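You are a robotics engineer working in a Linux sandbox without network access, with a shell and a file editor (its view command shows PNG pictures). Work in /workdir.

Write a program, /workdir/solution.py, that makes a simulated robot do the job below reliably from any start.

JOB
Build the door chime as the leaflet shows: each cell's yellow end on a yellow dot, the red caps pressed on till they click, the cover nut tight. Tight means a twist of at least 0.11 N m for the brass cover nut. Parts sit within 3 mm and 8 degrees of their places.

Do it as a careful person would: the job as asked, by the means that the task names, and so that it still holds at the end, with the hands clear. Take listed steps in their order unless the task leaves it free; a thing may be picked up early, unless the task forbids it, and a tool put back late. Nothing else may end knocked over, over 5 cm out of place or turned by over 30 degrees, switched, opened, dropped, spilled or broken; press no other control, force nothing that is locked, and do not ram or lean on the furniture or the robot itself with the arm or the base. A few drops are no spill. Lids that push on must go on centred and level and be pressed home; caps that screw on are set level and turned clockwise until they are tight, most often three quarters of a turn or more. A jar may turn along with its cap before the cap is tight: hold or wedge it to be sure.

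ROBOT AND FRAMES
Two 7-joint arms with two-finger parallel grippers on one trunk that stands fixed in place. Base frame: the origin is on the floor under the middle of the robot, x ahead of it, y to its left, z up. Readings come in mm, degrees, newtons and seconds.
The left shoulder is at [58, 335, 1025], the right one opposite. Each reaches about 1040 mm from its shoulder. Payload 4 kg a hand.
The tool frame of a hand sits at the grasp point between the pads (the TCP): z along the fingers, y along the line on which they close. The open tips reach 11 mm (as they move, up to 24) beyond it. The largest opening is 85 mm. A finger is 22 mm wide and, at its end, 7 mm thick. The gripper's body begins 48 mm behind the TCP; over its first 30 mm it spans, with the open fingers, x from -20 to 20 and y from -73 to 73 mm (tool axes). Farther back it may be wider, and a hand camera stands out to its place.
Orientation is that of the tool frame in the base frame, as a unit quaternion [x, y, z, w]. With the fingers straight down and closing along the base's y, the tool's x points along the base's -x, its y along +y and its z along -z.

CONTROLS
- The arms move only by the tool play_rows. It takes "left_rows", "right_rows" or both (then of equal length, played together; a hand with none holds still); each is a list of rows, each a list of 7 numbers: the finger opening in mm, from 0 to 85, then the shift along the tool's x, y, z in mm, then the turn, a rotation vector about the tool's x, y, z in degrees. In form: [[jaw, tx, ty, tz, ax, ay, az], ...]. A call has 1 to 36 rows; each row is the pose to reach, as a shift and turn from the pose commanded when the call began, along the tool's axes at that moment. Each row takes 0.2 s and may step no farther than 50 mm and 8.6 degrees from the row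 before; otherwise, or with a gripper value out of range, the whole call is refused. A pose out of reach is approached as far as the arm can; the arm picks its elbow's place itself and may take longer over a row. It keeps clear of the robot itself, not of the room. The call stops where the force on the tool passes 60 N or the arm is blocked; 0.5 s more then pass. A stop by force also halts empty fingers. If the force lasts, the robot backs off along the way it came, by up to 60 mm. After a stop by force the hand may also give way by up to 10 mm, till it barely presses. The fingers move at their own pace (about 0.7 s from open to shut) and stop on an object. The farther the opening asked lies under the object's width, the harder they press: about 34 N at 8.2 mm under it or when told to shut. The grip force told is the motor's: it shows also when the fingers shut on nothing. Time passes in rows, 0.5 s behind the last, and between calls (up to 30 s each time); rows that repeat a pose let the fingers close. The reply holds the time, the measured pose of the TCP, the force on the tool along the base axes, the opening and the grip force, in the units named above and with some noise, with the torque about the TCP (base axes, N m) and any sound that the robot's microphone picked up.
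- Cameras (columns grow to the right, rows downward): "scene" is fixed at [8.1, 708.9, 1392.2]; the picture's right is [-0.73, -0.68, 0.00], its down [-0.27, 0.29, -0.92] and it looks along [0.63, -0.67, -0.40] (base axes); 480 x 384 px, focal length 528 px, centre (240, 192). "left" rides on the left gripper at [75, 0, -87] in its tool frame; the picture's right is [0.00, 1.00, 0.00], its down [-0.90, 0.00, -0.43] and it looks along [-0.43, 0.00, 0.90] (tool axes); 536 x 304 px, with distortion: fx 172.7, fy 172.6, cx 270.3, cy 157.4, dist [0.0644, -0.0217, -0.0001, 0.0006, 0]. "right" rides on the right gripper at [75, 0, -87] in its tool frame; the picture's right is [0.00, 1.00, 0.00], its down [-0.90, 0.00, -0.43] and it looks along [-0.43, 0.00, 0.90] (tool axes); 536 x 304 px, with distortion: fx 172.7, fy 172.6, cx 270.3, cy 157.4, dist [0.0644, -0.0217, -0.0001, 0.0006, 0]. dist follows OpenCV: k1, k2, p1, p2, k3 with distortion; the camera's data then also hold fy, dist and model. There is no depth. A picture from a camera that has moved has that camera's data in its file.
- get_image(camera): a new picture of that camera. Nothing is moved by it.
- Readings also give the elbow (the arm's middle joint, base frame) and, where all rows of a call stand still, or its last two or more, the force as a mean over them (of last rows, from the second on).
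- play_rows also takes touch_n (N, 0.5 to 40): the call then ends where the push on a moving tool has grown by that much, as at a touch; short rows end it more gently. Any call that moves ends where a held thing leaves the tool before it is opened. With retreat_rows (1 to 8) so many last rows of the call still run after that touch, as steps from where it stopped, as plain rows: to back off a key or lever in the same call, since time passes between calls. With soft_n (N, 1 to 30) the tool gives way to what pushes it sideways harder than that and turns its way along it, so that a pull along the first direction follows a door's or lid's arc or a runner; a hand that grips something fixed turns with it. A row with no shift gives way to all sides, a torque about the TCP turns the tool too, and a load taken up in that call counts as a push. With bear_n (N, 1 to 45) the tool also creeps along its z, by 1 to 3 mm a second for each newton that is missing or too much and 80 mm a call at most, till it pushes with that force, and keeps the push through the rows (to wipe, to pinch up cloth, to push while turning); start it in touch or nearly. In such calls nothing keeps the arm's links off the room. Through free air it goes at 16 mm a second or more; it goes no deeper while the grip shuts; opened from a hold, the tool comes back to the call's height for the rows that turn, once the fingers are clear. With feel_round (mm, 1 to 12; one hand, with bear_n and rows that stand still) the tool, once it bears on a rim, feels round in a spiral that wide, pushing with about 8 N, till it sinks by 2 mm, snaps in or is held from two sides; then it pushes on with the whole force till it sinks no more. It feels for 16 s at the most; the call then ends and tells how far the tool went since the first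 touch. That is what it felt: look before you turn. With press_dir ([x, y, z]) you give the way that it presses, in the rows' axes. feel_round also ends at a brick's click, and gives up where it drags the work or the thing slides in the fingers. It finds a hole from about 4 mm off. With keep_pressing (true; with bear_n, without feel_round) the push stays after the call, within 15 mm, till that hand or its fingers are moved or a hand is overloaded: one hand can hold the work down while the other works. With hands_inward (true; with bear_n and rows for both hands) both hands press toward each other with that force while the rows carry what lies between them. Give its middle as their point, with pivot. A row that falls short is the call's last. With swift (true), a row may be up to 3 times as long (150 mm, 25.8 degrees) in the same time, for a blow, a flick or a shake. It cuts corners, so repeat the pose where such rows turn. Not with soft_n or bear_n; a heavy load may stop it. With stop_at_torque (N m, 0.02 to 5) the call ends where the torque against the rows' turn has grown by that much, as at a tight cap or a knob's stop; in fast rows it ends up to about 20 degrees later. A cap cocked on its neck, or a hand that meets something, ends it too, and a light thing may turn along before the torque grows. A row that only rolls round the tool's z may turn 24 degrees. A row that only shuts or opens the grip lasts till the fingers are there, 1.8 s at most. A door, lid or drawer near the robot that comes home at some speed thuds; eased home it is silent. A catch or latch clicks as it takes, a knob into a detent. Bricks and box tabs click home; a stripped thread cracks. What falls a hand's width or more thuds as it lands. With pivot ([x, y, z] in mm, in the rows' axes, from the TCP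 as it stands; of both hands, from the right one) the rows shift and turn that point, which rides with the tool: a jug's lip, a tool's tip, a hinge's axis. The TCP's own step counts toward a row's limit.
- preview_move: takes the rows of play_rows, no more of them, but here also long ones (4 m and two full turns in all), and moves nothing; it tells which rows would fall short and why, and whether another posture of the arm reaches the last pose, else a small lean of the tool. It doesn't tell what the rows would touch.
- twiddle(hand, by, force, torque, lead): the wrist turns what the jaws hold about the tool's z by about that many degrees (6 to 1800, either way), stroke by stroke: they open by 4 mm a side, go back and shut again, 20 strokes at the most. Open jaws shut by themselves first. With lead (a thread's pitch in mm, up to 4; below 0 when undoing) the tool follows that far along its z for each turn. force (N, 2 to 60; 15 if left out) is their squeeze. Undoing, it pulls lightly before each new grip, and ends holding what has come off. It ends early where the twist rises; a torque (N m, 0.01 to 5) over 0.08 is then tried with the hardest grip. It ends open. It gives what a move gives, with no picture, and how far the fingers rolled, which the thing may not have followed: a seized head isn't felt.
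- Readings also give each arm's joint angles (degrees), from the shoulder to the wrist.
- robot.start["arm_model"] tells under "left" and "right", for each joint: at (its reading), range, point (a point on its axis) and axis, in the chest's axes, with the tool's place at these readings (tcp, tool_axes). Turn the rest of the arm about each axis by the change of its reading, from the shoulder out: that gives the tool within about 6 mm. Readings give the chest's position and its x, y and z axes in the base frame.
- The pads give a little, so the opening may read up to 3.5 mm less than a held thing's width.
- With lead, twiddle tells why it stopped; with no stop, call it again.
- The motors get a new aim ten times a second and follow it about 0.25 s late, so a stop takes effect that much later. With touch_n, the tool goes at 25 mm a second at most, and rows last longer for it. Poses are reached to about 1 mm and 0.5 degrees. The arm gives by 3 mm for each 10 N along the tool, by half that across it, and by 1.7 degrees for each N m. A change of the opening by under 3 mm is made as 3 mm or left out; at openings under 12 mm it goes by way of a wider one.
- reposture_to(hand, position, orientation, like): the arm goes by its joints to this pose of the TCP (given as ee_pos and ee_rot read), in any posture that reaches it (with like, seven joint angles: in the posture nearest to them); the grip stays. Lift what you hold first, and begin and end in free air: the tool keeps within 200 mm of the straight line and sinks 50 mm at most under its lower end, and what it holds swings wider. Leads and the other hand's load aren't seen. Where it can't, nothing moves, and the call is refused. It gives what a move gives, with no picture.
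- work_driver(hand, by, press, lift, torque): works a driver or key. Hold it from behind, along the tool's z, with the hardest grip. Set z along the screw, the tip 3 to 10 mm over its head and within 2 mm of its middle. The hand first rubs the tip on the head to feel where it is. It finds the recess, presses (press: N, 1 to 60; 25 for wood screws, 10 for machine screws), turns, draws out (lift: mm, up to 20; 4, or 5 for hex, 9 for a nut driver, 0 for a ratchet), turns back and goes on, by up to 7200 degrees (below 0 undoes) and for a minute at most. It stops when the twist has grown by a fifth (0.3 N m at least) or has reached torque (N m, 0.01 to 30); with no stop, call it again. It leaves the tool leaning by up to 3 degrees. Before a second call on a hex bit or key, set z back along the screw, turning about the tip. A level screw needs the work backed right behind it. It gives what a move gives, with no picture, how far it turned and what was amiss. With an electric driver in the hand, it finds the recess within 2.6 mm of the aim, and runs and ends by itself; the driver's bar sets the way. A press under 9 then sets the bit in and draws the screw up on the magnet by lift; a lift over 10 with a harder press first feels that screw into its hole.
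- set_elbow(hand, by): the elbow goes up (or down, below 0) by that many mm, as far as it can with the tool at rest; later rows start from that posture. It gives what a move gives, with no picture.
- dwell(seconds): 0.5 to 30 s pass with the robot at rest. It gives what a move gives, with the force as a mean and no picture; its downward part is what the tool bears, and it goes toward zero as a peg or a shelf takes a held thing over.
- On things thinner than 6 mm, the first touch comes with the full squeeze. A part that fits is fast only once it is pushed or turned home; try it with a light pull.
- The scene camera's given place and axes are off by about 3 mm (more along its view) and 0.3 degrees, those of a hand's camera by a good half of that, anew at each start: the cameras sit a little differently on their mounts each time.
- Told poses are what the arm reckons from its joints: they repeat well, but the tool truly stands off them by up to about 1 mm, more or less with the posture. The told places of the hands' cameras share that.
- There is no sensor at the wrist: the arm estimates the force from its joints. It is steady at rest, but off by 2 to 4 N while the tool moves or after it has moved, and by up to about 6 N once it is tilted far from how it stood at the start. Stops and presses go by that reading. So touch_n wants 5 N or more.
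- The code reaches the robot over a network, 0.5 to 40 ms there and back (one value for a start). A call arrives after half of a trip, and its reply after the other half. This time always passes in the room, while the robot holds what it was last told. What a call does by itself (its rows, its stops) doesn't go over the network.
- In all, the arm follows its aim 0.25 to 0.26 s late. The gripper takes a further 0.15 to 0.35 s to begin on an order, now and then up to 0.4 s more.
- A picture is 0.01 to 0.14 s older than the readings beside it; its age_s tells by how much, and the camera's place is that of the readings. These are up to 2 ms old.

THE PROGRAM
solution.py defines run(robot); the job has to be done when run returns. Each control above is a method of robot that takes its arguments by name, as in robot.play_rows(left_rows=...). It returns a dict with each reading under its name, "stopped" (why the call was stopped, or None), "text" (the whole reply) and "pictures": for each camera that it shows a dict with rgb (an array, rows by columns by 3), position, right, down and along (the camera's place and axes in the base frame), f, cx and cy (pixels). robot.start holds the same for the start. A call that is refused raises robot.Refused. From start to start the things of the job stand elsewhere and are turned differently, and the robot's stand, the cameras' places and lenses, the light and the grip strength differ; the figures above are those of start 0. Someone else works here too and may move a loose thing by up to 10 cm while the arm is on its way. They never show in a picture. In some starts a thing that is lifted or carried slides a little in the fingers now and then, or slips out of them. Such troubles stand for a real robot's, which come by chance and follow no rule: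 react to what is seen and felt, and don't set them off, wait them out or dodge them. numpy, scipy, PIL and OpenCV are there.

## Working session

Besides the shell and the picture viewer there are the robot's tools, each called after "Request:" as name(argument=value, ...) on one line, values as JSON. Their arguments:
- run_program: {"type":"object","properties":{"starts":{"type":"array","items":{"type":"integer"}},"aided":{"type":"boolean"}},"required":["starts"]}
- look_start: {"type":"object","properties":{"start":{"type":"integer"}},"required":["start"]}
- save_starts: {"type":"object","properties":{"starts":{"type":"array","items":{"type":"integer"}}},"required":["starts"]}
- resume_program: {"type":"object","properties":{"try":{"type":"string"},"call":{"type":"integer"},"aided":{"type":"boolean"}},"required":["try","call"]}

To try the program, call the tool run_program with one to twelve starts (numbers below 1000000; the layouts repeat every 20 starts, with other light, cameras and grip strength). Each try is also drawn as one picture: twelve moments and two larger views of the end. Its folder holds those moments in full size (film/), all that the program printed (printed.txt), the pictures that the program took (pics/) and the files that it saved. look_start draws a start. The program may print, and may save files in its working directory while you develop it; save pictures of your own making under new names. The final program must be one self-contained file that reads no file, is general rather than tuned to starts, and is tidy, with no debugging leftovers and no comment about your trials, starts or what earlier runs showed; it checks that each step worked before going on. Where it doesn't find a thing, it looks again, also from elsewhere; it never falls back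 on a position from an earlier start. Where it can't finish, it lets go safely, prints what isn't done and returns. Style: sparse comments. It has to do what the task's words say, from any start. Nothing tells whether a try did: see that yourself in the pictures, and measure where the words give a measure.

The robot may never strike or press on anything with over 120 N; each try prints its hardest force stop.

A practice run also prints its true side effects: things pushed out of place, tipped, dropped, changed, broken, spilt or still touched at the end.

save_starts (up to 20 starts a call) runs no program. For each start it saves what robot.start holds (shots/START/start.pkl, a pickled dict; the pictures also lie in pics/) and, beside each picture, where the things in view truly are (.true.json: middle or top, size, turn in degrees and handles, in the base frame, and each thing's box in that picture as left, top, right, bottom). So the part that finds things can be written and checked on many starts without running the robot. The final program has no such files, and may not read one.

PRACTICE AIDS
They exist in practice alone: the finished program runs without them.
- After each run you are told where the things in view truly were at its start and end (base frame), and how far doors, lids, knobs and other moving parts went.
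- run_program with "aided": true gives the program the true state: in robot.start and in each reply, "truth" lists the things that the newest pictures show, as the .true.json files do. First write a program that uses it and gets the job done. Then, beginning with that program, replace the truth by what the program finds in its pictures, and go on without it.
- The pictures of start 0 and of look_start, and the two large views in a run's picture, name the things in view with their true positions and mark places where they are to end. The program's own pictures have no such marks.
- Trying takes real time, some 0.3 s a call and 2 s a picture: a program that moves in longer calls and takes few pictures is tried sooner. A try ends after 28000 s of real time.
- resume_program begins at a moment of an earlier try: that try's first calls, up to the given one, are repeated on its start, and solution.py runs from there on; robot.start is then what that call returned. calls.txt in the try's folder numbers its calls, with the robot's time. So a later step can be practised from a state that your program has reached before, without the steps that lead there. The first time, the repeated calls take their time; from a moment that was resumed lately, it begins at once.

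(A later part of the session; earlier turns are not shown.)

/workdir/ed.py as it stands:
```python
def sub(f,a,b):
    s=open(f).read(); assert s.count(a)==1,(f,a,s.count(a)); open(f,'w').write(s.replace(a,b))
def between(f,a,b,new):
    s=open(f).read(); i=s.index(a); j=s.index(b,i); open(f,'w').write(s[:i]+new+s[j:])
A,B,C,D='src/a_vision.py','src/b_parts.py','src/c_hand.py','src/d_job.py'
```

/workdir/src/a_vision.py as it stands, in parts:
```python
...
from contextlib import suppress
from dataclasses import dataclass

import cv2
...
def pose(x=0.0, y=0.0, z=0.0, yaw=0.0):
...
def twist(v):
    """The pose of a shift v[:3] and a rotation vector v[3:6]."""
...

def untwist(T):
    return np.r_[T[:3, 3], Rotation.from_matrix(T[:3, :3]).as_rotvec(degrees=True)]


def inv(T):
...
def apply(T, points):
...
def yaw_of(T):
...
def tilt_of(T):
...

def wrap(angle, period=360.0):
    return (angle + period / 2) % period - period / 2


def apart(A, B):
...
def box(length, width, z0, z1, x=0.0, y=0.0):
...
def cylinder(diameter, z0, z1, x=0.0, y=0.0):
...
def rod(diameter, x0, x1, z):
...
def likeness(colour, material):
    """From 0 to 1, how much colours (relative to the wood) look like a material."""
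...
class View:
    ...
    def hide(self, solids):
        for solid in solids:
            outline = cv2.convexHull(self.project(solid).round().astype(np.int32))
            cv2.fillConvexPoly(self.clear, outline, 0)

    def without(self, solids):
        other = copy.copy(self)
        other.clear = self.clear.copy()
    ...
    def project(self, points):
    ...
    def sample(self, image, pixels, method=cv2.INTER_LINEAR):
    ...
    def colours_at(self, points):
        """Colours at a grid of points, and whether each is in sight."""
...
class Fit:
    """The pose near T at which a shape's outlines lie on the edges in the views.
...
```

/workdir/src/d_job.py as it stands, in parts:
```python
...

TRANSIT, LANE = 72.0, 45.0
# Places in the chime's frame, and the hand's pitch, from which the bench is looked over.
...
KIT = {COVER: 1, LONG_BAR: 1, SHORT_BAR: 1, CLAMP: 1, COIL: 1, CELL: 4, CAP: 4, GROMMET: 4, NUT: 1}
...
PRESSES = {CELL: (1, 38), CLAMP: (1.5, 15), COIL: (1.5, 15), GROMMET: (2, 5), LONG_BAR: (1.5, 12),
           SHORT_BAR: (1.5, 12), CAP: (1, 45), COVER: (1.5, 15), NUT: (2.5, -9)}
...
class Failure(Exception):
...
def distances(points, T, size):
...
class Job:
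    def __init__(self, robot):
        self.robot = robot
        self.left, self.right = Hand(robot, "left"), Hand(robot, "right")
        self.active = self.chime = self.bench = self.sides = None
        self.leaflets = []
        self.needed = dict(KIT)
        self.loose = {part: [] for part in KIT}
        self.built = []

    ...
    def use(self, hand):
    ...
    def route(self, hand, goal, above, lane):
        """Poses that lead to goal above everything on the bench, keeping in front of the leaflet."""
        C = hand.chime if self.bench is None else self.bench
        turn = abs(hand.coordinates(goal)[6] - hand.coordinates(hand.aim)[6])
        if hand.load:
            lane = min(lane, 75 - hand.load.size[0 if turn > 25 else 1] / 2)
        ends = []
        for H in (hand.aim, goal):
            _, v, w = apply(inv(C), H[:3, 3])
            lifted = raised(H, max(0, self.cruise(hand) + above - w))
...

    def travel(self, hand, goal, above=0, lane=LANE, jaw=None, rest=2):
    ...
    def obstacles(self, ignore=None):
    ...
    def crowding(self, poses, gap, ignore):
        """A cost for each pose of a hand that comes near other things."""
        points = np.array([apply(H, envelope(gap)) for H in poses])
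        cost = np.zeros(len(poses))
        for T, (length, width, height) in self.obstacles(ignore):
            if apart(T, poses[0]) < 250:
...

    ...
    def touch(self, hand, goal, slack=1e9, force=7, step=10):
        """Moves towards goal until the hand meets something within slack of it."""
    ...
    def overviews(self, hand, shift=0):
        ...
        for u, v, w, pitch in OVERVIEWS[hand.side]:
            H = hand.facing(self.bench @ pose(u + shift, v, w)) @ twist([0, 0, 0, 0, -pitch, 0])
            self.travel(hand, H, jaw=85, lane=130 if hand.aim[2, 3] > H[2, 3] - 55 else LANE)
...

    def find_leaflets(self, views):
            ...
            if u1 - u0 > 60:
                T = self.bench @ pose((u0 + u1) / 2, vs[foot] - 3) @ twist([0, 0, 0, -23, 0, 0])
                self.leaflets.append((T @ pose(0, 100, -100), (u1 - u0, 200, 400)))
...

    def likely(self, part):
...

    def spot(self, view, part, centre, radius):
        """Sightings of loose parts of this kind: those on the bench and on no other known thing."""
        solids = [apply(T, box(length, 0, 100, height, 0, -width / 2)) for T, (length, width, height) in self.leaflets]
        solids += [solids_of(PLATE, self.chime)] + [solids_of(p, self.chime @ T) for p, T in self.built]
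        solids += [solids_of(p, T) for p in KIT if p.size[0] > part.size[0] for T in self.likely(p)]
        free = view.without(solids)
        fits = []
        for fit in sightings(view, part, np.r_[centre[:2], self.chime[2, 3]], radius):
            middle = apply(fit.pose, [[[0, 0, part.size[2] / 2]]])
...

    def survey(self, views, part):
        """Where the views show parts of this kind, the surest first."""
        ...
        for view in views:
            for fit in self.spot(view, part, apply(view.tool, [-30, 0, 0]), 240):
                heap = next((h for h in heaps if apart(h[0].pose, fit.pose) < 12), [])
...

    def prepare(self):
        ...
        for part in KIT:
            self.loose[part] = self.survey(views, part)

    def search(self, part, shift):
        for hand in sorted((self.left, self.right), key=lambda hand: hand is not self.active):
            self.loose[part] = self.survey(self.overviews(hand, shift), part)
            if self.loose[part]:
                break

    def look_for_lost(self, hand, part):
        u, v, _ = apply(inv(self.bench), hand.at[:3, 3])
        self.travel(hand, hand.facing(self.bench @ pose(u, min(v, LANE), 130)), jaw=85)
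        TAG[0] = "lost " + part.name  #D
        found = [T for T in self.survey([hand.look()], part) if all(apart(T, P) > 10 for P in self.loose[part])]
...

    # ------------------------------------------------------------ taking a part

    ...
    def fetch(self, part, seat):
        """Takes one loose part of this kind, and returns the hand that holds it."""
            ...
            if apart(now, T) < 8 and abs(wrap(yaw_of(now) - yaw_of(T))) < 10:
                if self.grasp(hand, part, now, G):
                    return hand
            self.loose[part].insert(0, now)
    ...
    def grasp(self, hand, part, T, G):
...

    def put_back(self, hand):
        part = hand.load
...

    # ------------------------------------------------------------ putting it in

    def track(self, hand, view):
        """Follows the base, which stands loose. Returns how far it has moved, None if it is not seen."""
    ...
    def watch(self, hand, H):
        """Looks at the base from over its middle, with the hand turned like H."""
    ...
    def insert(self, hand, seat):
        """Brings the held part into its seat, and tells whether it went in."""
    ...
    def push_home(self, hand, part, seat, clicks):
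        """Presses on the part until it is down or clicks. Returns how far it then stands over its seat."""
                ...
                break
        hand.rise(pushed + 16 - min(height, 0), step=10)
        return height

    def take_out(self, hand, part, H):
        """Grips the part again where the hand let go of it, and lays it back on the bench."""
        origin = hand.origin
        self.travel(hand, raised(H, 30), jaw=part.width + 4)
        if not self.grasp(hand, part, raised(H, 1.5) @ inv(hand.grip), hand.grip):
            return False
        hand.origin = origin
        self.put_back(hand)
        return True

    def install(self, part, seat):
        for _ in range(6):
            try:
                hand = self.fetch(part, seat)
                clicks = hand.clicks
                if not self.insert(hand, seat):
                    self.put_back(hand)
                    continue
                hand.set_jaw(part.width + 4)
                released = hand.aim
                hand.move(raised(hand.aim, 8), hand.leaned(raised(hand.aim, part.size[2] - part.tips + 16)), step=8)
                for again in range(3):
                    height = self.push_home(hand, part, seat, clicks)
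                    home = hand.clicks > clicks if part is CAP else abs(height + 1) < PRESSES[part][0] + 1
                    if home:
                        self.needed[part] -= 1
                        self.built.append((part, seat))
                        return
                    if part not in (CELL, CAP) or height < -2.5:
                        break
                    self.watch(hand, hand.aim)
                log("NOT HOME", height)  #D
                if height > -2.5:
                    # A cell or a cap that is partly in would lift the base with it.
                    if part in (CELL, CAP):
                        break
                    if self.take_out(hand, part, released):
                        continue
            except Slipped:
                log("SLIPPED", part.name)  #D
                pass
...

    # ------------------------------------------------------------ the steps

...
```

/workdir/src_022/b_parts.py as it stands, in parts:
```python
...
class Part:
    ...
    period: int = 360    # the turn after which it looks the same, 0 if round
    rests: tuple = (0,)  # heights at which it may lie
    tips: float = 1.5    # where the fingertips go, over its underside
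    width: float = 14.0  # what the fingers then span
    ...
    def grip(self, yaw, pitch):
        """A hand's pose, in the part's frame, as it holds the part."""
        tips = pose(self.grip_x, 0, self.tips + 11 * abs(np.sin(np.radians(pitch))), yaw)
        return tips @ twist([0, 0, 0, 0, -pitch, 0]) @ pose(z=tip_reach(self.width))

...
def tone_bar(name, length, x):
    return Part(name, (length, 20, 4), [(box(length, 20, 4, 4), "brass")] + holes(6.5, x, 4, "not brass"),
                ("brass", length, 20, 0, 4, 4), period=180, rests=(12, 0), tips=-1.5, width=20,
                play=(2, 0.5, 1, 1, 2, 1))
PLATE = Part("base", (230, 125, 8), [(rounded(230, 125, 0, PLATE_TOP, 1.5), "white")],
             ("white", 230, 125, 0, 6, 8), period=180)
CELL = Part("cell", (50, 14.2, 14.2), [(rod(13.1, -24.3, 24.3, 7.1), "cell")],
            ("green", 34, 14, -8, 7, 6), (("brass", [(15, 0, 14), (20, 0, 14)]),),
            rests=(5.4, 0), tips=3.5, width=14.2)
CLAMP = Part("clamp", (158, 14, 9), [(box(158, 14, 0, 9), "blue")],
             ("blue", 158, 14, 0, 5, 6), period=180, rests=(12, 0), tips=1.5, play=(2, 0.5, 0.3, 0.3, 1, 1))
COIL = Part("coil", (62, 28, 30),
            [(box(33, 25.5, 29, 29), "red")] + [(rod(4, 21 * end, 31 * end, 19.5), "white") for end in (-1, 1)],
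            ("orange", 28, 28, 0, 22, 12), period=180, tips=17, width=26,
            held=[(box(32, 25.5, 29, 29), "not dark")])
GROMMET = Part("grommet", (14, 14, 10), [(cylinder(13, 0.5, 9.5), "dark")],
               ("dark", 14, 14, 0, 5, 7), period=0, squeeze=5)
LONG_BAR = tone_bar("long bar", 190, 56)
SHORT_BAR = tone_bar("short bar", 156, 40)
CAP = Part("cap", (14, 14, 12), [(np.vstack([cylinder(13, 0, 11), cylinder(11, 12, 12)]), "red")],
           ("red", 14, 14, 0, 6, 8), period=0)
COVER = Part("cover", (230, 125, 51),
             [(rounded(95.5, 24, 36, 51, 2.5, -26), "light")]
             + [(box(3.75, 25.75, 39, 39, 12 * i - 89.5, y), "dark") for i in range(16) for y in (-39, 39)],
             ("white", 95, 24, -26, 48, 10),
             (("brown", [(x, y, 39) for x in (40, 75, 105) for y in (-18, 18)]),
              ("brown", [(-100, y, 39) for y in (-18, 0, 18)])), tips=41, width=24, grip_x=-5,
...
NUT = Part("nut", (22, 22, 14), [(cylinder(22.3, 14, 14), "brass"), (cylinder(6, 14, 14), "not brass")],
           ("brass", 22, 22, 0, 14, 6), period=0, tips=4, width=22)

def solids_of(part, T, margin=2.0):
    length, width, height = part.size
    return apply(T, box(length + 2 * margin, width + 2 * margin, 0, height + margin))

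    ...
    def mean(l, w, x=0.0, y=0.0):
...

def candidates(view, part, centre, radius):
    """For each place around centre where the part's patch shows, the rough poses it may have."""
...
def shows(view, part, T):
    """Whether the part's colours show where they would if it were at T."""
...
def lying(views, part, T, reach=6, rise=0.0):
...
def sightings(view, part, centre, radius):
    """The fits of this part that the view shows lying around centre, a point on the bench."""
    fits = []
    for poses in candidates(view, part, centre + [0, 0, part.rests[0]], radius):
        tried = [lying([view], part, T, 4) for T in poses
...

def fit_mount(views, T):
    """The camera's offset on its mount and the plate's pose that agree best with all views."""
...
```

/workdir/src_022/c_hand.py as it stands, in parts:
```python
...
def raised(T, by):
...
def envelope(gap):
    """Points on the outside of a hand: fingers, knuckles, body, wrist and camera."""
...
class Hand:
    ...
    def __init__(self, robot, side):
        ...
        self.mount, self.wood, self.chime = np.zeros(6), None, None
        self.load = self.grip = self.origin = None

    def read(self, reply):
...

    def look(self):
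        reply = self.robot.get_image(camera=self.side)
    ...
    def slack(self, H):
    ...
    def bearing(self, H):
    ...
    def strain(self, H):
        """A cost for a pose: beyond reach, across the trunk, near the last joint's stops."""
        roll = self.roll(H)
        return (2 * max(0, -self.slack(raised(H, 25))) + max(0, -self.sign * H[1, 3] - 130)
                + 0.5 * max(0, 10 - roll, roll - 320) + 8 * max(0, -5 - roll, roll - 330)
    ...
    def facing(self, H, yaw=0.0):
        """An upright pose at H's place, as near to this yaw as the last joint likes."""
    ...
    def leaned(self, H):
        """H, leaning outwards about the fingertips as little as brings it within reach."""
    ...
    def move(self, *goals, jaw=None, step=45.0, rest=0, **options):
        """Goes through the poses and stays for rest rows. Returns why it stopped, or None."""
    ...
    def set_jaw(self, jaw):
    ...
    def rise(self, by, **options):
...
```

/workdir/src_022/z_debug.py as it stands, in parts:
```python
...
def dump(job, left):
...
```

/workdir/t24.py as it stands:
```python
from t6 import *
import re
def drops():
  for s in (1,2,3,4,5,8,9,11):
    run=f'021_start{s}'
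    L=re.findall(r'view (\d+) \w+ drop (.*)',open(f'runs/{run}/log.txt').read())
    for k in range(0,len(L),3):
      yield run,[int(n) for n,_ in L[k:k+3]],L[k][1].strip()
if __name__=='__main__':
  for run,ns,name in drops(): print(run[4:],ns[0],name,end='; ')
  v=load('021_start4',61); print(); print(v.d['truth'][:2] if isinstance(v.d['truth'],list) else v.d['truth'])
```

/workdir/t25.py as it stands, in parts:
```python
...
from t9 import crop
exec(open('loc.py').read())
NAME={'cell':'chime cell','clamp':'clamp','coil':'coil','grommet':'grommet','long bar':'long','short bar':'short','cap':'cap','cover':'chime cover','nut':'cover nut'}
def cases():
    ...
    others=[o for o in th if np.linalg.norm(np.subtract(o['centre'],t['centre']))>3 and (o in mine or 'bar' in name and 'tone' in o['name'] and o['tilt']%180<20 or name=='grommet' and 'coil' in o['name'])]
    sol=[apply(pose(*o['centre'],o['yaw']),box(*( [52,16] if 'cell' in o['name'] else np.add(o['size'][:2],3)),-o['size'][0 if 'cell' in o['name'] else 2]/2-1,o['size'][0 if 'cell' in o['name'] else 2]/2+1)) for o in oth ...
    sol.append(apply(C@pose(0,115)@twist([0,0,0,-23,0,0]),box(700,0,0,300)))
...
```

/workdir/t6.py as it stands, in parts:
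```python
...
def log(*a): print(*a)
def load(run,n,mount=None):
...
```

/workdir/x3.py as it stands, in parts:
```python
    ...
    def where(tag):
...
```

View /workdir/mine/o.png

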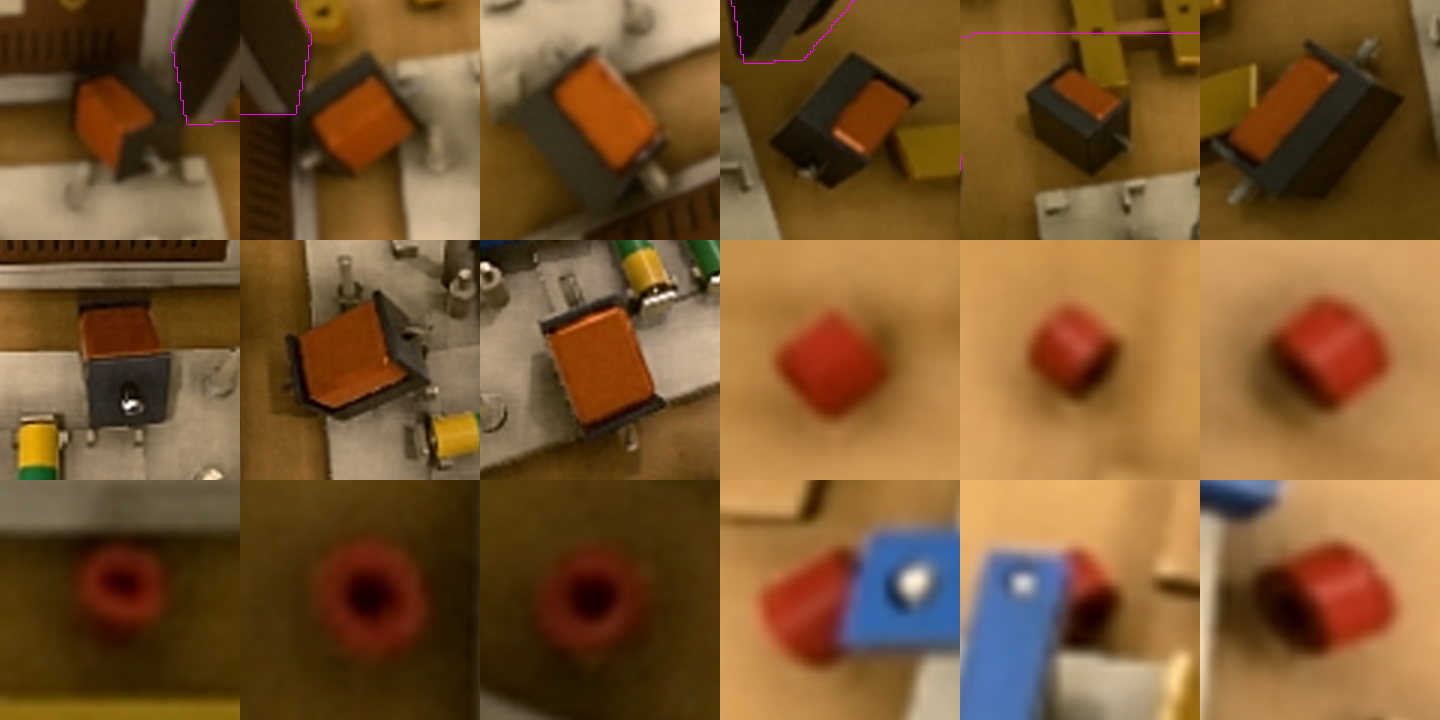

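```bash
cd /workdir && cat > e.py <<'EOF'
from ed import *
sub(A,"from dataclasses import dataclass\n","from dataclasses import dataclass, replace\n")
sub(A,'''        for solid in solids:
            outline = cv2.convexHull(self.project(solid).round().astype(np.int32))
            cv2.fillConvexPoly(self.clear, outline, 0)
''','''        for solid in solids:
            points = np.linspace(solid[:, None], solid[None], 13).reshape(-1, 3)
            points = points[(points - self.eye) @ self.camera[:3, 2] > 10]
            if len(points):
                cv2.fillConvexPoly(self.clear, cv2.convexHull(self.project(points).round().astype(np.int32)), 0)
''')
sub(A,'''def untwist(T):''','''def rolled(angle):
    return twist([0, 0, 0, angle, 0, 0])


def pitched(angle):
    return twist([0, 0, 0, 0, angle, 0])


def untwist(T):''')
sub(A,'''def wrap(angle''','''def roll_of(T):
    return float(np.degrees(np.arctan2(T[2, 1], T[2, 2])))


def wrap(angle''')
sub(B,"tips @ twist([0, 0, 0, 0, -pitch, 0]) @","tips @ pitched(-pitch) @")
sub(D,"@ twist([0, 0, 0, 0, -pitch, 0])","@ pitched(-pitch)")
sub(D,"@ twist([0, 0, 0, -23, 0, 0])","@ rolled(-23)")
sub(B,"    rests: tuple = (0,)  # heights at which it may lie\n","    rest: float = 0.0    # the height of the rack on which it is laid out\n")
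s=open(B).read()
s=s.replace("rests=(12, 0)","rest=12").replace("rests=(5.4, 0)","rest=5.4")
open(B,'w').write(s)
sub(B,"around centre, a point on the bench.","around centre, and at its height.")
sub(B,"candidates(view, part, centre + [0, 0, part.rests[0]], radius)","candidates(view, part, centre, radius)")
sub(B,'''

def solids_of(''','''
# For a part in any pose: its solids, each with the materials that show where it is.
BODIES = {CELL: [(rod(13.1, -24.3, 9, 7.1), "green"), (rod(13.1, 10, 24.3, 7.1), "brass")],
          CLAMP: [(box(158, 14, 0, 9), "blue")],
          COIL: [(box(33, 25.5, 12, 29), "orange"), (box(40, 28, 0, 11), "dark", "orange")],
          GROMMET: [(cylinder(13, 0.5, 9.5), "dark")],
          LONG_BAR: [(box(190, 20, 0, 4), "brass")],
          SHORT_BAR: [(box(156, 20, 0, 4), "brass")],
          CAP: [(cylinder(13, 0, 11.5), "red")],
          COVER: [(box(230, 125, 0, 39), "brown", "dark"), (box(95, 24, 39, 51, -26), "white")],
          NUT: [(cylinder(22, 0, 14), "brass")]}
LOOKALIKES = {CAP: (COIL,), GROMMET: (COIL, COVER), COIL: (CAP, COVER), LONG_BAR: (SHORT_BAR,), SHORT_BAR: (LONG_BAR,)}


def solids_of(''')
sub(B,'''def fit_mount(''','''class Hull:
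    """Tells how well a solid, in many poses at once, covers its materials in the views."""

    def __init__(self, views, solid, *materials):
        self.views, self.size = views, np.ptp(solid, axis=0)
        self.middle = solid.mean(0)
        corners = solid[::1 if len(solid) == 8 else 4] - self.middle
        self.points = np.vstack([corners * [k, j, j] for k, j in zip(np.linspace(0.98, 0.1, 6), (0.9, 0.4) * 3)])
        likes = [np.max([likeness(view.colour, material) for material in materials], axis=0) for view in views]
        self.maps = [cv2.GaussianBlur(np.where(view.clear, like - 0.4, -0.05), (0, 0), 0.8)
                     for view, like in zip(views, likes)]

    def at(self, points):
        return np.array([view.sample(image, view.project(points)) for view, image in zip(self.views, self.maps)])

    def covers(self, places, turns):
        faces = self.size.min() / self.size
        rays = np.array([view.eye - places for view in self.views])
        area = np.abs(np.einsum("vni,nij->vnj", rays, turns)) @ faces / np.linalg.norm(rays, axis=2)
        return (area * self.at(self.points @ turns.transpose(0, 2, 1) + places[:, None]).mean(2)).mean(0)


def rough_pose(views, part, centre, radius):
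    """A random search for the pose, however tilted, in which the part covers most of its colours."""
    hulls = [Hull(views, *body) for body in BODIES[part]]
    main, random = hulls[0], np.random.default_rng(0)

    def score(x):
        turns = Rotation.from_euler("xyz", x[:, 3:], degrees=True).as_matrix()
        value = np.mean([hull.covers(x[:, :3] + turns @ (hull.middle - main.middle), turns) for hull in hulls], axis=0)
        if not part.period:
            value -= 0.6 * (main.at(x[:, None, :3] + cylinder(part.width + 18, 0, 0)[::4]).mean((0, 2)) + 0.4)
        return value - (np.abs(x[:, 4]) > 50) - (x[:, 2] < centre[2] + main.size.min() / 2 - 2)

    places = centre + [0, 0, 40] + random.uniform(-1, 1, (600, 500, 3)) * [radius, radius, 38]
    promise = (main.at(places).mean(0) * random.uniform(0.5, 1, places.shape[:2])).ravel()
    places = places.reshape(-1, 3)[np.argsort(-promise)[:2000]].repeat(5, axis=0)
    x = np.c_[places, random.uniform(-1, 1, places.shape) * [25 if part is COVER else 180, 30, 180]]
    for noise in np.geomspace(2 + main.size[0] / 15, 0.3, 30):
        x = x[np.argsort(-score(x))[:80]]
        steps = random.normal(0, noise, (960, 6)) * np.r_[1, 1, 1, 100 / main.size[[1, 0, 0]]]
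        steps[:, 3::2] += random.choice([0, 90, 180, -90], (960, 2), p=[0.85, 0.05, 0.05, 0.05])
        x = np.vstack([x, x.repeat(12, axis=0) + steps * (random.random((960, 6)) < 0.5)])
    scores = score(x)
    x, y, z, roll, pitch, yaw = x[scores.argmax()]
    return pose(x, y, z, yaw) @ pitched(pitch) @ rolled(roll) @ pose(*-main.middle), scores.max()


def hollowness(views, T):
    """How much darker than its rim the middle of a cap's top looks, if the cap is at T."""
    darker, weights = [0.0], [0.05]
    for view in views:
        ray = view.eye - apply(T, [0, 0, 12])
        (middle, seen), (rim, _) = (view.colours_at(apply(T, cylinder(d, 11.5, 11.5))[None]) for d in (2, 9))
        darker.append(np.log(rim[..., 0].mean() / max(middle[..., 0].mean(), 0.01) + 0.01))
        weights.append(seen.all() * max(0, ray @ T[:3, 2] / np.linalg.norm(ray) - 0.1))
    return np.average(darker, weights=weights)


def refine(views, part, T):
    """The fit of a part that lies roughly at T. A round part stands on a face or lies on its side."""
    (solid, *_), *more = BODIES[part]
    half = pose(z=part.size[2] / 2)
    shape = [(s - half[:3, 3], tint) for s, tint in (part.shape if more else [(solid, part.shape[0][1])])]
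    T = T @ half
    if part.period:
        T = T @ rolled(-roll_of(T) if part is CELL else 180 * (part is not COIL and T[2, 2] < 0))
        fit = Fit(views, shape, T, [2, 3, 3, 0 if part is CELL else 3, 3, 3], 4)
    else:
        T = pose(*T[:3, 3])
        fits = [Fit(views, shape, T @ pose(yaw=yaw) @ rolled(90), [3, 3, 3, 3, 10, 0], 4) for yaw in range(0, 180, 30)]
        fit = max([Fit(views, shape, T, [3, 3, 3, 3, 3, 0], 4)] + fits, key=lambda fit: fit.score)
        log("stances", Fit(views, shape, T, [3, 3, 3, 3, 3, 0], 4).score, max(f.score for f in fits))  #D
    if part is CAP:
        ends = [hollowness(views, fit.pose @ rolled(flip) @ inv(half)) for flip in (0, 180)]
        log("ends", ends)  #D
        if ends[0] > (0.25 if tilt_of(fit.pose) < 45 else ends[1]):
            fit.pose = fit.pose @ rolled(180)
    fit.pose = fit.pose @ inv(half)
    return fit


def locate(views, part, centre, radius):
    """The pose of a part that lies anyhow, and on anything, around centre; None if none shows."""
    for _ in range(1 if part.size[0] > 100 else 4):
        T, cover = rough_pose(views, part, centre, radius)
        if cover < 0.1:
            break
        fit = refine(views, part, T)
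        log("located", part.name, cover, fit.score, fit.support, apply(fit.pose, [0, 0, part.size[2] / 2]), tilt_of(fit.pose))  #D
        if fit.score > 0.5 or part.period and cover > 0.25:
            return fit.pose
        views = [view.without([solids_of(part, T)]) for view in views]
    return None


def fit_mount(''')
EOF
python3 e.py && cat > t27.py <<'EOF'
import t6
from t25 import cases,NAME
from t6 import *
msgs=[]
t6.log=lambda *a: msgs.append([round(float(x),2) if isinstance(x,(float,np.floating)) else x for x in a])
for run,ns,part,C,t,V in cases():
    if len(sys.argv)>1 and part.name not in sys.argv[1:]: continue
    c=np.r_[V[0].tool[:2,3],C[2,3]]; msgs.clear()
    T=locate(V,part,c,150)
    L=[m[2:4] for m in msgs if m[0]=='located']; E=[np.round(m[1],2) for m in msgs if m[0]=='ends']
    print(run[9:],ns[0],part.name,L,E[-1:], *([] if T is None else [(apply(T,[0,0,part.size[2]/2])-t['centre']).round(1),round(tilt_of(T))]),'true',t['tilt'])
EOF
sed -i "s/^exec(open('loc.py').read())//; s/pose(\*o\['centre'\],o\['yaw'\])/pose(*o['centre'],o['yaw']+90*('cell' in o['name']))/" t25.py; python3 t27.py | sed 's/  */ /g; s/\[ /[/g; s/array//'
```

```text
1 40 long bar [[0.28, 0.54]] [] [0.9 0. -1.2] 15 true 12
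1 44 short bar [[0.24, 0.48]] [] true 90
1 48 cap [[0.56, 0.74]] [([-0.07, 0. ])] [0.5 1. -1. ] 1 true 0
1 52 cap [[0.71, 0.73]] [([-0.06, 0. ])] [0.1 0.1 -0.2] 1 true 0
1 56 cap [[0.62, 0.84]] [([0.81, 0. ])] [82.9 -109.4 -0.2] 178 true 87
1 60 cap [[0.53, 0.82]] [([0.35, 0. ])] [-0.4 0.7 -1. ] 88 true 87
2 30 coil [[0.52, 0.42]] [] [-1.1 -3.4 -6.2] 39 true 86
2 34 grommet [[0.46, 0.82]] [] [0.2 -0.8 -0.2] 1 true 0
2 38 grommet [[0.6, 1.0]] [] [0.5 -1.1 -0.8] 1 true 0
2 42 grommet [[0.56, 0.98]] [] [1.4 -1.3 -1. ] 91 true 90
2 46 grommet [[0.65, 0.89]] [] [0. 0.7 -1.4] 1 true 0
2 50 long bar [[0.41, 0.65]] [] [-0. -0.9 0.7] 11 true 2
2 54 short bar [[0.16, 0.27]] [] true 15
3 26 cell [[0.7, 0.86]] [] [1. -0.6 -1. ] 10 true 80
3 30 clamp [[0.47, 0.79]] [] [-0.8 -0.3 -0.7] 30 true 33
3 34 coil [[0.42, 0.48]] [] [0.1 -0.8 -1.5] 24 true 26
3 38 grommet [[0.62, 0.66]] [] [-0.4 -0.5 0.3] 91 true 90
3 42 grommet [[0.61, 0.9]] [] [-0.1 -0.5 -0.5] 91 true 90
3 46 grommet [[0.64, 0.8]] [] [0.3 -0.6 -0.4] 1 true 0
3 50 grommet [[0.67, 1.0]] [] [1.3 -1.1 -0.4] 0 true 0
4 41 long bar [[0.25, 0.54]] [] [0.5 -1.2 -0.7] 10 true 9
4 45 short bar [[0.34, 0.68]] [] [0.6 -1.1 1.2] 16 true 9
4 49 cap [[0.69, 0.95]] [([-0.05, 0. ])] [118.3 -284.5 7.6] 1 true 0
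4 53 cap [[0.7, 0.88]] [([-0.06, 0. ])] [21.3 50.3 -0.5] 1 true 0
4 57 cap [[0.7, 0.78]] [([-0.05, 0. ])] [0.9 0.2 -1.2] 1 true 0
4 61 cap [[0.57, 0.58]] [([-0.11, 0. ])] [14.9 -2.9 -0.9] 90 true 87
5 22 cell [[0.74, 0.84]] [] [-0.3 1.5 -0.3] 2 true 90
5 26 cell [[0.7, 0.86]] [] [-0.4 1. -0.6] 0 true 90
5 30 cell [[0.57, 0.65]] [] [0.5 -0.6 0.1] 3 true 90
5 34 clamp [[0.42, 0.89]] [] [-0.3 -0. 4.1] 31 true 0
5 38 coil [[0.28, 0.25]] [] [1.6 0.4 -1.7] 37 true 26
5 43 grommet [[0.21, 0.11], [0.25, 0.14], [0.24, 0.14], [0.21, 0.21]] [] true 90
5 47 grommet [[0.57, 1.0]] [] [-0.5 -0.8 0.3] 88 true 90
9 30 coil [[0.29, 0.51]] [] [-0.4 -4.2 -3.9] 24 true 90
9 34 grommet [[0.42, 0.34], [0.29, 0.45], [0.22, 0.13], [0.24, 0.27]] [] true 90
9 38 grommet [[0.7, 0.68]] [] [-1. -0.3 -2.1] 88 true 102
9 42 grommet [[0.68, 0.81]] [] [-0.5 -1.2 -1.2] 1 true 0
9 46 grommet [[0.59, 0.89]] [] [0.1 -0.4 -1.2] 1 true 180
9 50 long bar [[0.27, 0.49]] [] [0.3 -1.9 -2.7] 44 true 141
9 54 short bar [[0.38, 0.69]] [] [0.2 -1.9 -0.8] 34 true 158
11 32 grommet [[0.53, 0.97]] [] [-0.4 0.3 -0.5] 89 true 90
11 36 grommet [[0.38, 0.34], [0.33, 0.25], [0.31, 0.15], [0.32, 0.16]] [] true 90
11 40 grommet [[0.47, 0.88]] [] [0.4 0.7 0.1] 1 true 0
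11 44 grommet [[0.67, 0.84]] [] [0. 1.2 -0.7] 1 true 0
11 48 long bar [[0.26, 0.32]] [] [5.7 -0.7 -13.2] 18 true 3
11 52 short bar [] [] true 9
```

```bash
cd /workdir && cat > e.py <<'EOF'
from ed import *
# hand
sub(C,'''        return (2 * max(0, -self.slack(raised(H, 25))) +''','''        return (2 * max(0, -self.slack(raised(H, 25)), self.slack(H) - 420) +''')
sub(C,'''        """A cost for a pose: beyond reach,''','''        """A cost for a pose: out of reach,''')
sub(C,'''    def look(self):''','''    def pinches(self):
        return self.squeeze > 2 and self.gap > 2

    def look(self):''')
sub(C,"self.load = self.grip = self.origin = None","self.load = self.grip = self.origin = None")
# job
sub(D,'''        self.leaflets = []
''','''        self.leaflets, self.trays = [], []
        self.source = None
        self.random = np.random.default_rng(0)
''')
sub(D,'''        cost = np.zeros(len(poses))
''','''        u, _, w = np.moveaxis(apply(inv(self.bench), points), -1, 0)
        cost = 40 * np.maximum(0, -w.min(1)) + 5 * np.maximum(0, u.max(1) - WALL)
''')
sub(D,"TRANSIT, LANE = 72.0, 45.0","TRANSIT, LANE, WALL = 72.0, 45.0, 490.0")
sub(D,'''    def spot(self, view, part, centre, radius):
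        """Sightings of loose parts of this kind: those on the bench and on no other known thing."""
        solids = [apply(T, box(length, 0, 100, height, 0, -width / 2)) for T, (length, width, height) in self.leaflets]
        solids += [solids_of(PLATE, self.chime)] + [solids_of(p, self.chime @ T) for p, T in self.built]
        solids += [solids_of(p, T) for p in KIT if p.size[0] > part.size[0] for T in self.likely(p)]
        free = view.without(solids)
        fits = []
        for fit in sightings(view, part, np.r_[centre[:2], self.chime[2, 3]], radius):''','''    def pages(self):
        return [apply(T, box(length, 0, 100, height, 0, -width / 2)) for T, (length, width, height) in self.leaflets]

    def spot(self, view, part, centre, radius):
        """Sightings of loose parts of this kind: those on the bench and on no other known thing."""
        solids = [solids_of(PLATE, self.chime)] + [solids_of(p, self.chime @ T) for p, T in self.built]
        solids += [solids_of(p, T) for p in KIT if p.size[0] > part.size[0] for T in self.likely(p)]
        free = view.without(solids + self.pages())
        fits = []
        for fit in sightings(view, part, centre, radius):''')
sub(D,'''            for fit in self.spot(view, part, apply(view.tool, [-30, 0, 0]), 240):''','''            centre = np.r_[apply(view.tool, [-30, 0, 0])[:2], self.chime[2, 3] + part.rest]
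            for fit in self.spot(view, part, centre, 240):''')
sub(D,'''            self.loose[part] = self.survey(views, part)
''','''            self.loose[part] = self.survey(views, part)
        self.trays = [(T, (80, 60, 3)) for T in self.likely(CELL)]
''')
between(D,"    def search(self","    # ------------------------------------------------------------ taking a part",'''    def search(self, part, shift):
        for hand in sorted((self.left, self.right), key=lambda hand: hand is not self.active):
            self.loose[part] = self.survey(self.overviews(hand, shift), part)
            if self.loose[part]:
                return
        for u in (0, -150, 150, -300, 290):
            if self.recover(part, self.bench @ pose(u + shift, -20)):
                return

''')
sub(D,'''                if self.grasp(hand, part, now, G):
                    return hand''','''                self.source = now
                if self.grasp(hand, part, now, G):
                    return hand''')
between(D,"    def put_back(self","    # ------------------------------------------------------------ putting it in",'''    def lay(self, hand, goal):
        """Sets what the fingers hold down, by touch, with the hand near goal."""
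        log("PUT BACK")  #D
        self.travel(hand, raised(goal, 20), above=15)
        self.touch(hand, raised(goal, -5), slack=12, step=3)
        height = hand.load.size[2] if hand.load else 15
        hand.set_jaw(min(hand.gap + 12, 85))
        hand.rise(height + 20)

    # ------------------------------------------------------------ getting a dropped part back

    def inspect(self, part, place, radius):
        """Views a place from four sides. Returns the views and the pose of a stray part there, or None."""
        u, v, _ = apply(inv(self.bench), place[:3, 3])
        over = self.bench @ pose(np.clip(u, -380, 300), np.clip(v, -60, LANE), 100 + part.size[0] / 4)
        hand = min((self.left, self.right), key=lambda hand: hand.strain(hand.facing(over)) + 20 * (hand is not self.active))
        self.use(hand)
        kinds = (part, *LOOKALIKES.get(part, ()))
        views = []
        for k in sorted(range(4), reverse=bool(hand.roll(hand.aim) > 170)):
            self.travel(hand, hand.facing(over) @ pose(yaw=hand.sign * 90 * k) @ pose(-15), above=15, jaw=85)
            TAG[0] = "stray " + part.name  #D
            views.append(hand.look())
        if abs(u) < 130 and part is not COVER:
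            self.track(hand, views[0])
        known = [solids_of(p, self.chime @ seat, 0.5) for p, seat in self.built if p in kinds]
        known += [solids_of(p, T) for p in kinds for T in self.likely(p)]
        views = [view.without(known + self.pages()) for view in views]
        pickle.dump((part.name, views[0].n, known + self.pages(), np.r_[place[:2, 3], hand.chime[2, 3]], radius), open(f"i{views[0].n:03d}.pkl", "wb"))  #D
        return views, locate(views, part, np.r_[place[:2, 3], hand.chime[2, 3]], radius)

    def resting(self, views, part, T):
        """The part's pose if it lies at T the right way up, on the bench or its rack; else None."""
        x, y, z = apply(T, [0, 0, part.size[2] / 2]) - [0, 0, part.size[2] / 2]
        floor = self.active.chime[2, 3]
        rest = min((0, part.rest), key=lambda rest: abs(floor + rest - z))
        fit = lying(views, part, pose(x, y, floor + rest, yaw_of(T)), 3)
        clear = distances(solids_of(part, fit.pose, -1), self.chime, (*PLATE.size[:2], 200)).min() > 1
        log("resting", z - floor, tilt_of(T), fit.score, clear)  #D
        upright = tilt_of(T) < 40 and abs(floor + rest - z) < (5 if part.period else 3.5) and abs(T[2, 0]) < 0.06
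        return fit.pose if clear and upright and fit.score > 0.55 else None

    def holds_on(self, part, T):
        """Ways to take a part that lies anyhow at T: it as it then counts, its pose as such, and a cost."""
        length, width, height = part.size
        quarters = round(roll_of(T) / 90)
        middle = T @ pose(z=height / 2)
        middle = middle @ rolled(np.clip(wrap(roll_of(T), 90), -15, 15) - roll_of(T))
        span, tips = part.width, part.tips
        if quarters % 2:
            span, width, height = height, height, width
            tips = height / 2 if length > 100 else 2.5
        for yaw in range(0, 360, 90 if part.period or quarters % 2 else 15):
            if yaw % 180 and quarters and length < 100:
                # Held like this it can be turned over: the end on the camera's side comes up.
                rising = -(middle @ pose(yaw=yaw))[:3, 0] @ T[:3, 2]
                cost = 40 * (rising < -0.5 and part in (CAP, COIL))
                shapes = [(replace(part, size=(width, length, height), width=length, tips=2.5,
                                   grip_x=0 if part is COIL else -5), cost)]
            elif yaw % 180 == 0 or not part.period:
                shifts = (0, -20, 20, -40, 40, -60, 60) if length > 100 and part is not COVER else (0, -8, 8)
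                shapes = [(replace(part, size=(length, width, height), width=span, tips=tips, grip_x=part.grip_x + x),
                           abs(x) / (4 if part.period else 1) + 40 * (bool(quarters) and length < 100)) for x in shifts]
            else:
                continue
            for shape, cost in shapes:
                for higher in (0, 2, 4, 6):
                    if shape.tips + higher <= height - (3 if part.period else 5.5) + (part is not CELL) * 0.6:
                        turned = yaw if part is not COVER else 0
                        yield (replace(shape, tips=shape.tips + higher), middle @ pose(0, 0, -height / 2, turned),
                               yaw - turned, cost + 4 * higher)

    def clearings(self, hand):
        """Free spots on the bench within the hand's reach, the roomiest first."""
        spots = [self.bench @ pose(u, v) for u in range(-300, 220, 20) for v in range(-85, 0, 12)]
        points = np.array([T[:3, 3] for T in spots])
        room = np.min([distances(points, T, size) for T, size in self.obstacles() + self.trays], axis=0)
        cost = [hand.strain(hand.facing(raised(T, 25))) / 3 for T in spots] - np.minimum(room, 60)
        return [spots[k] for k in np.argsort(cost)[:6]]

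    def retrieve(self, hand, part, T, daring):
        """Picks up a part however it lies, and lays it on the bench turned towards the right way up."""
        options = list(self.holds_on(part, T))
        poses = [P @ shape.grip(yaw, 0) for shape, P, yaw, _ in options]
        costs = [cost + hand.strain(H) + self.crowding([H], shape.width + 7, None)[0] + self.random.uniform(0, daring)
                 for H, (shape, _, _, cost) in zip(poses, options)]
        shape, P, yaw, _ = options[np.argmin(costs)]
        log("RETRIEVE", part.name, min(costs), shape.width, shape.tips, shape.grip_x, untwist(inv(self.chime) @ P), yaw)  #D
        G = shape.grip(yaw, 0)
        self.travel(hand, raised(P @ G, shape.size[2] - shape.tips + 22), above=15, jaw=shape.width + 7)
        if not self.grasp(hand, shape, P, G):
            return
        up = (inv(hand.at) @ T)[:3, 2]
        if part.period and part is not COIL:
            places = [self.source @ pose(yaw=yaw) for yaw in (0, 180)]
            tips = [rolled(s * (45 if part is CLAMP else 22)) for s in (-1, 1)] if up[2] < 0.7 else [pose()]
        else:
            places = [spot @ pose(yaw=yaw) for spot in self.clearings(hand) for yaw in range(0, 360, 15)]
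            tips = [pitched(58)] if up[2] < -0.7 or abs(up[0]) > 0.7 else [pose()]
        goals = [place @ tip @ hand.grip for place in places for tip in tips]
        touching = np.vstack([envelope(shape.width), apply(inv(hand.grip), box(*shape.size[:2], 0, shape.size[2]))])
        if tilt_of(tips[0]) > 1:
            goals = [raised(H, places[0][2, 3] + 0.5 - apply(H, touching)[:, 2].min()) for H in goals]
        costs = self.crowding(goals, shape.width + 10, None) + [hand.strain(H) for H in goals]
        if tilt_of(tips[0]) > 30:
            costs += [max(0, 80 * H[:2, 2] @ [np.cos(b), np.sin(b)] + 15) + max(0, hand.roll(H) - 250)
                      for H in goals for b in [np.radians(hand.bearing(H))]]
        log("release", costs.min(), untwist(inv(self.chime) @ goals[costs.argmin()]), tilt_of(tips[0]))  #D
        self.lay(hand, goals[costs.argmin()])

    def recover(self, part, place):
        """Looks for a stray part around a place and sees to it that it lies well. Tells whether there was one."""
        radius = 170
        for attempt in range(12):
            try:
                if self.active.pinches():
                    self.lay(self.active, self.active.origin)
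                    place = self.active.at
                views, T = self.inspect(part, place, radius)
                if T is None:
                    return False
                if apart(T, place) > 60:
                    place, radius = T, 60
                    continue
                lies = self.resting(views, part, T)
                if lies is not None:
                    self.loose[part].insert(0, lies)
                    return True
                self.retrieve(self.active, part, T, 8 * attempt)
            except Slipped:
                log("SLIPPED", "again")  #D
                pass
            place, radius = self.active.at, 170
        raise Failure(f"a {part.name} lies where it cannot be got at")

''')
sub(D,'''        hand.rise(pushed + 16 - min(height, 0), step=10)''','''        if hand.pinches():
            hand.set_jaw(18)
        hand.rise(pushed + 16 - min(height, 0), step=10)''')
between(D,"    def take_out(self","    # ------------------------------------------------------------ the steps",'''    def take_out(self, hand, part, H):
        """Grips the part again where the hand let go of it, and lays it back on the bench."""
        origin = hand.origin
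        self.travel(hand, raised(H, 30), jaw=part.width + 4)
        if self.grasp(hand, part, raised(H, 1.5) @ inv(hand.grip), hand.grip):
            hand.origin = origin

    def fit(self, hand, part, seat):
        """Puts the held part in and presses it home. Tells whether it then sits there."""
        clicks = hand.clicks
        if not self.insert(hand, seat):
            return False
        hand.set_jaw(part.width + 4)
        released = hand.aim
        hand.move(raised(hand.aim, 8), hand.leaned(raised(hand.aim, part.size[2] - part.tips + 16)), step=8)
        for _ in range(3):
            height = self.push_home(hand, part, seat, clicks)
            if hand.clicks > clicks if part is CAP else abs(height + 1) < PRESSES[part][0] + 1:
                return True
            if part not in (CELL, CAP) or height < -2.5:
                break
            self.watch(hand, hand.aim)
        log("NOT HOME", height)  #D
        if height > -2.5:
            # A cell or a cap that is partly in would lift the base with it.
            if part in (CELL, CAP):
                raise Failure(f"a {part.name} could not be pressed home")
            self.take_out(hand, part, released)
        return False

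    def install(self, part, seat):
        for _ in range(8):
            with suppress(Slipped):
                if self.fit(self.fetch(part, seat), part, seat):
                    self.needed[part] -= 1
                    self.built.append((part, seat))
                    return
            log("SLIPPED" if not self.active.load else "NOT IN", part.name)  #D
            self.recover(part, self.active.at)
        raise Failure(f"the {part.name} did not go into its place")

''')
sub(D,'''        if hand.load:
            self.put_back(hand)
        if hand.chime''','''        if hand.load:
            self.lay(hand, hand.origin)
        if hand.chime''')
sub(B,'''        return value - (np.abs(x[:, 4]) > 50) - (x[:, 2] < centre[2] + main.size.min() / 2 - 2)''','''        lowest = x[:, 2] + (turns[:, 2] @ corners.T).min(1)
        return value - (np.abs(x[:, 4]) > 50) - 0.05 * np.maximum(centre[2] - 1 - lowest, 0)''')
sub(B,'''    main, random = hulls[0], np.random.default_rng(0)
''','''    main, random = hulls[0], np.random.default_rng(0)
    corners = np.vstack([solid for solid, *_ in BODIES[part]]) - main.middle
''')
EOF
python3 e.py && grep -n "hand.origin\|def grasp" src/d_job.py
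```

```text
334:    def grasp(self, hand, part, T, G):
350:        hand.load, hand.origin, hand.grip = part, hand.at, turn @ G if part.period else G
635:        origin = hand.origin
638:            hand.origin = origin
717:            self.lay(hand, hand.origin)
```

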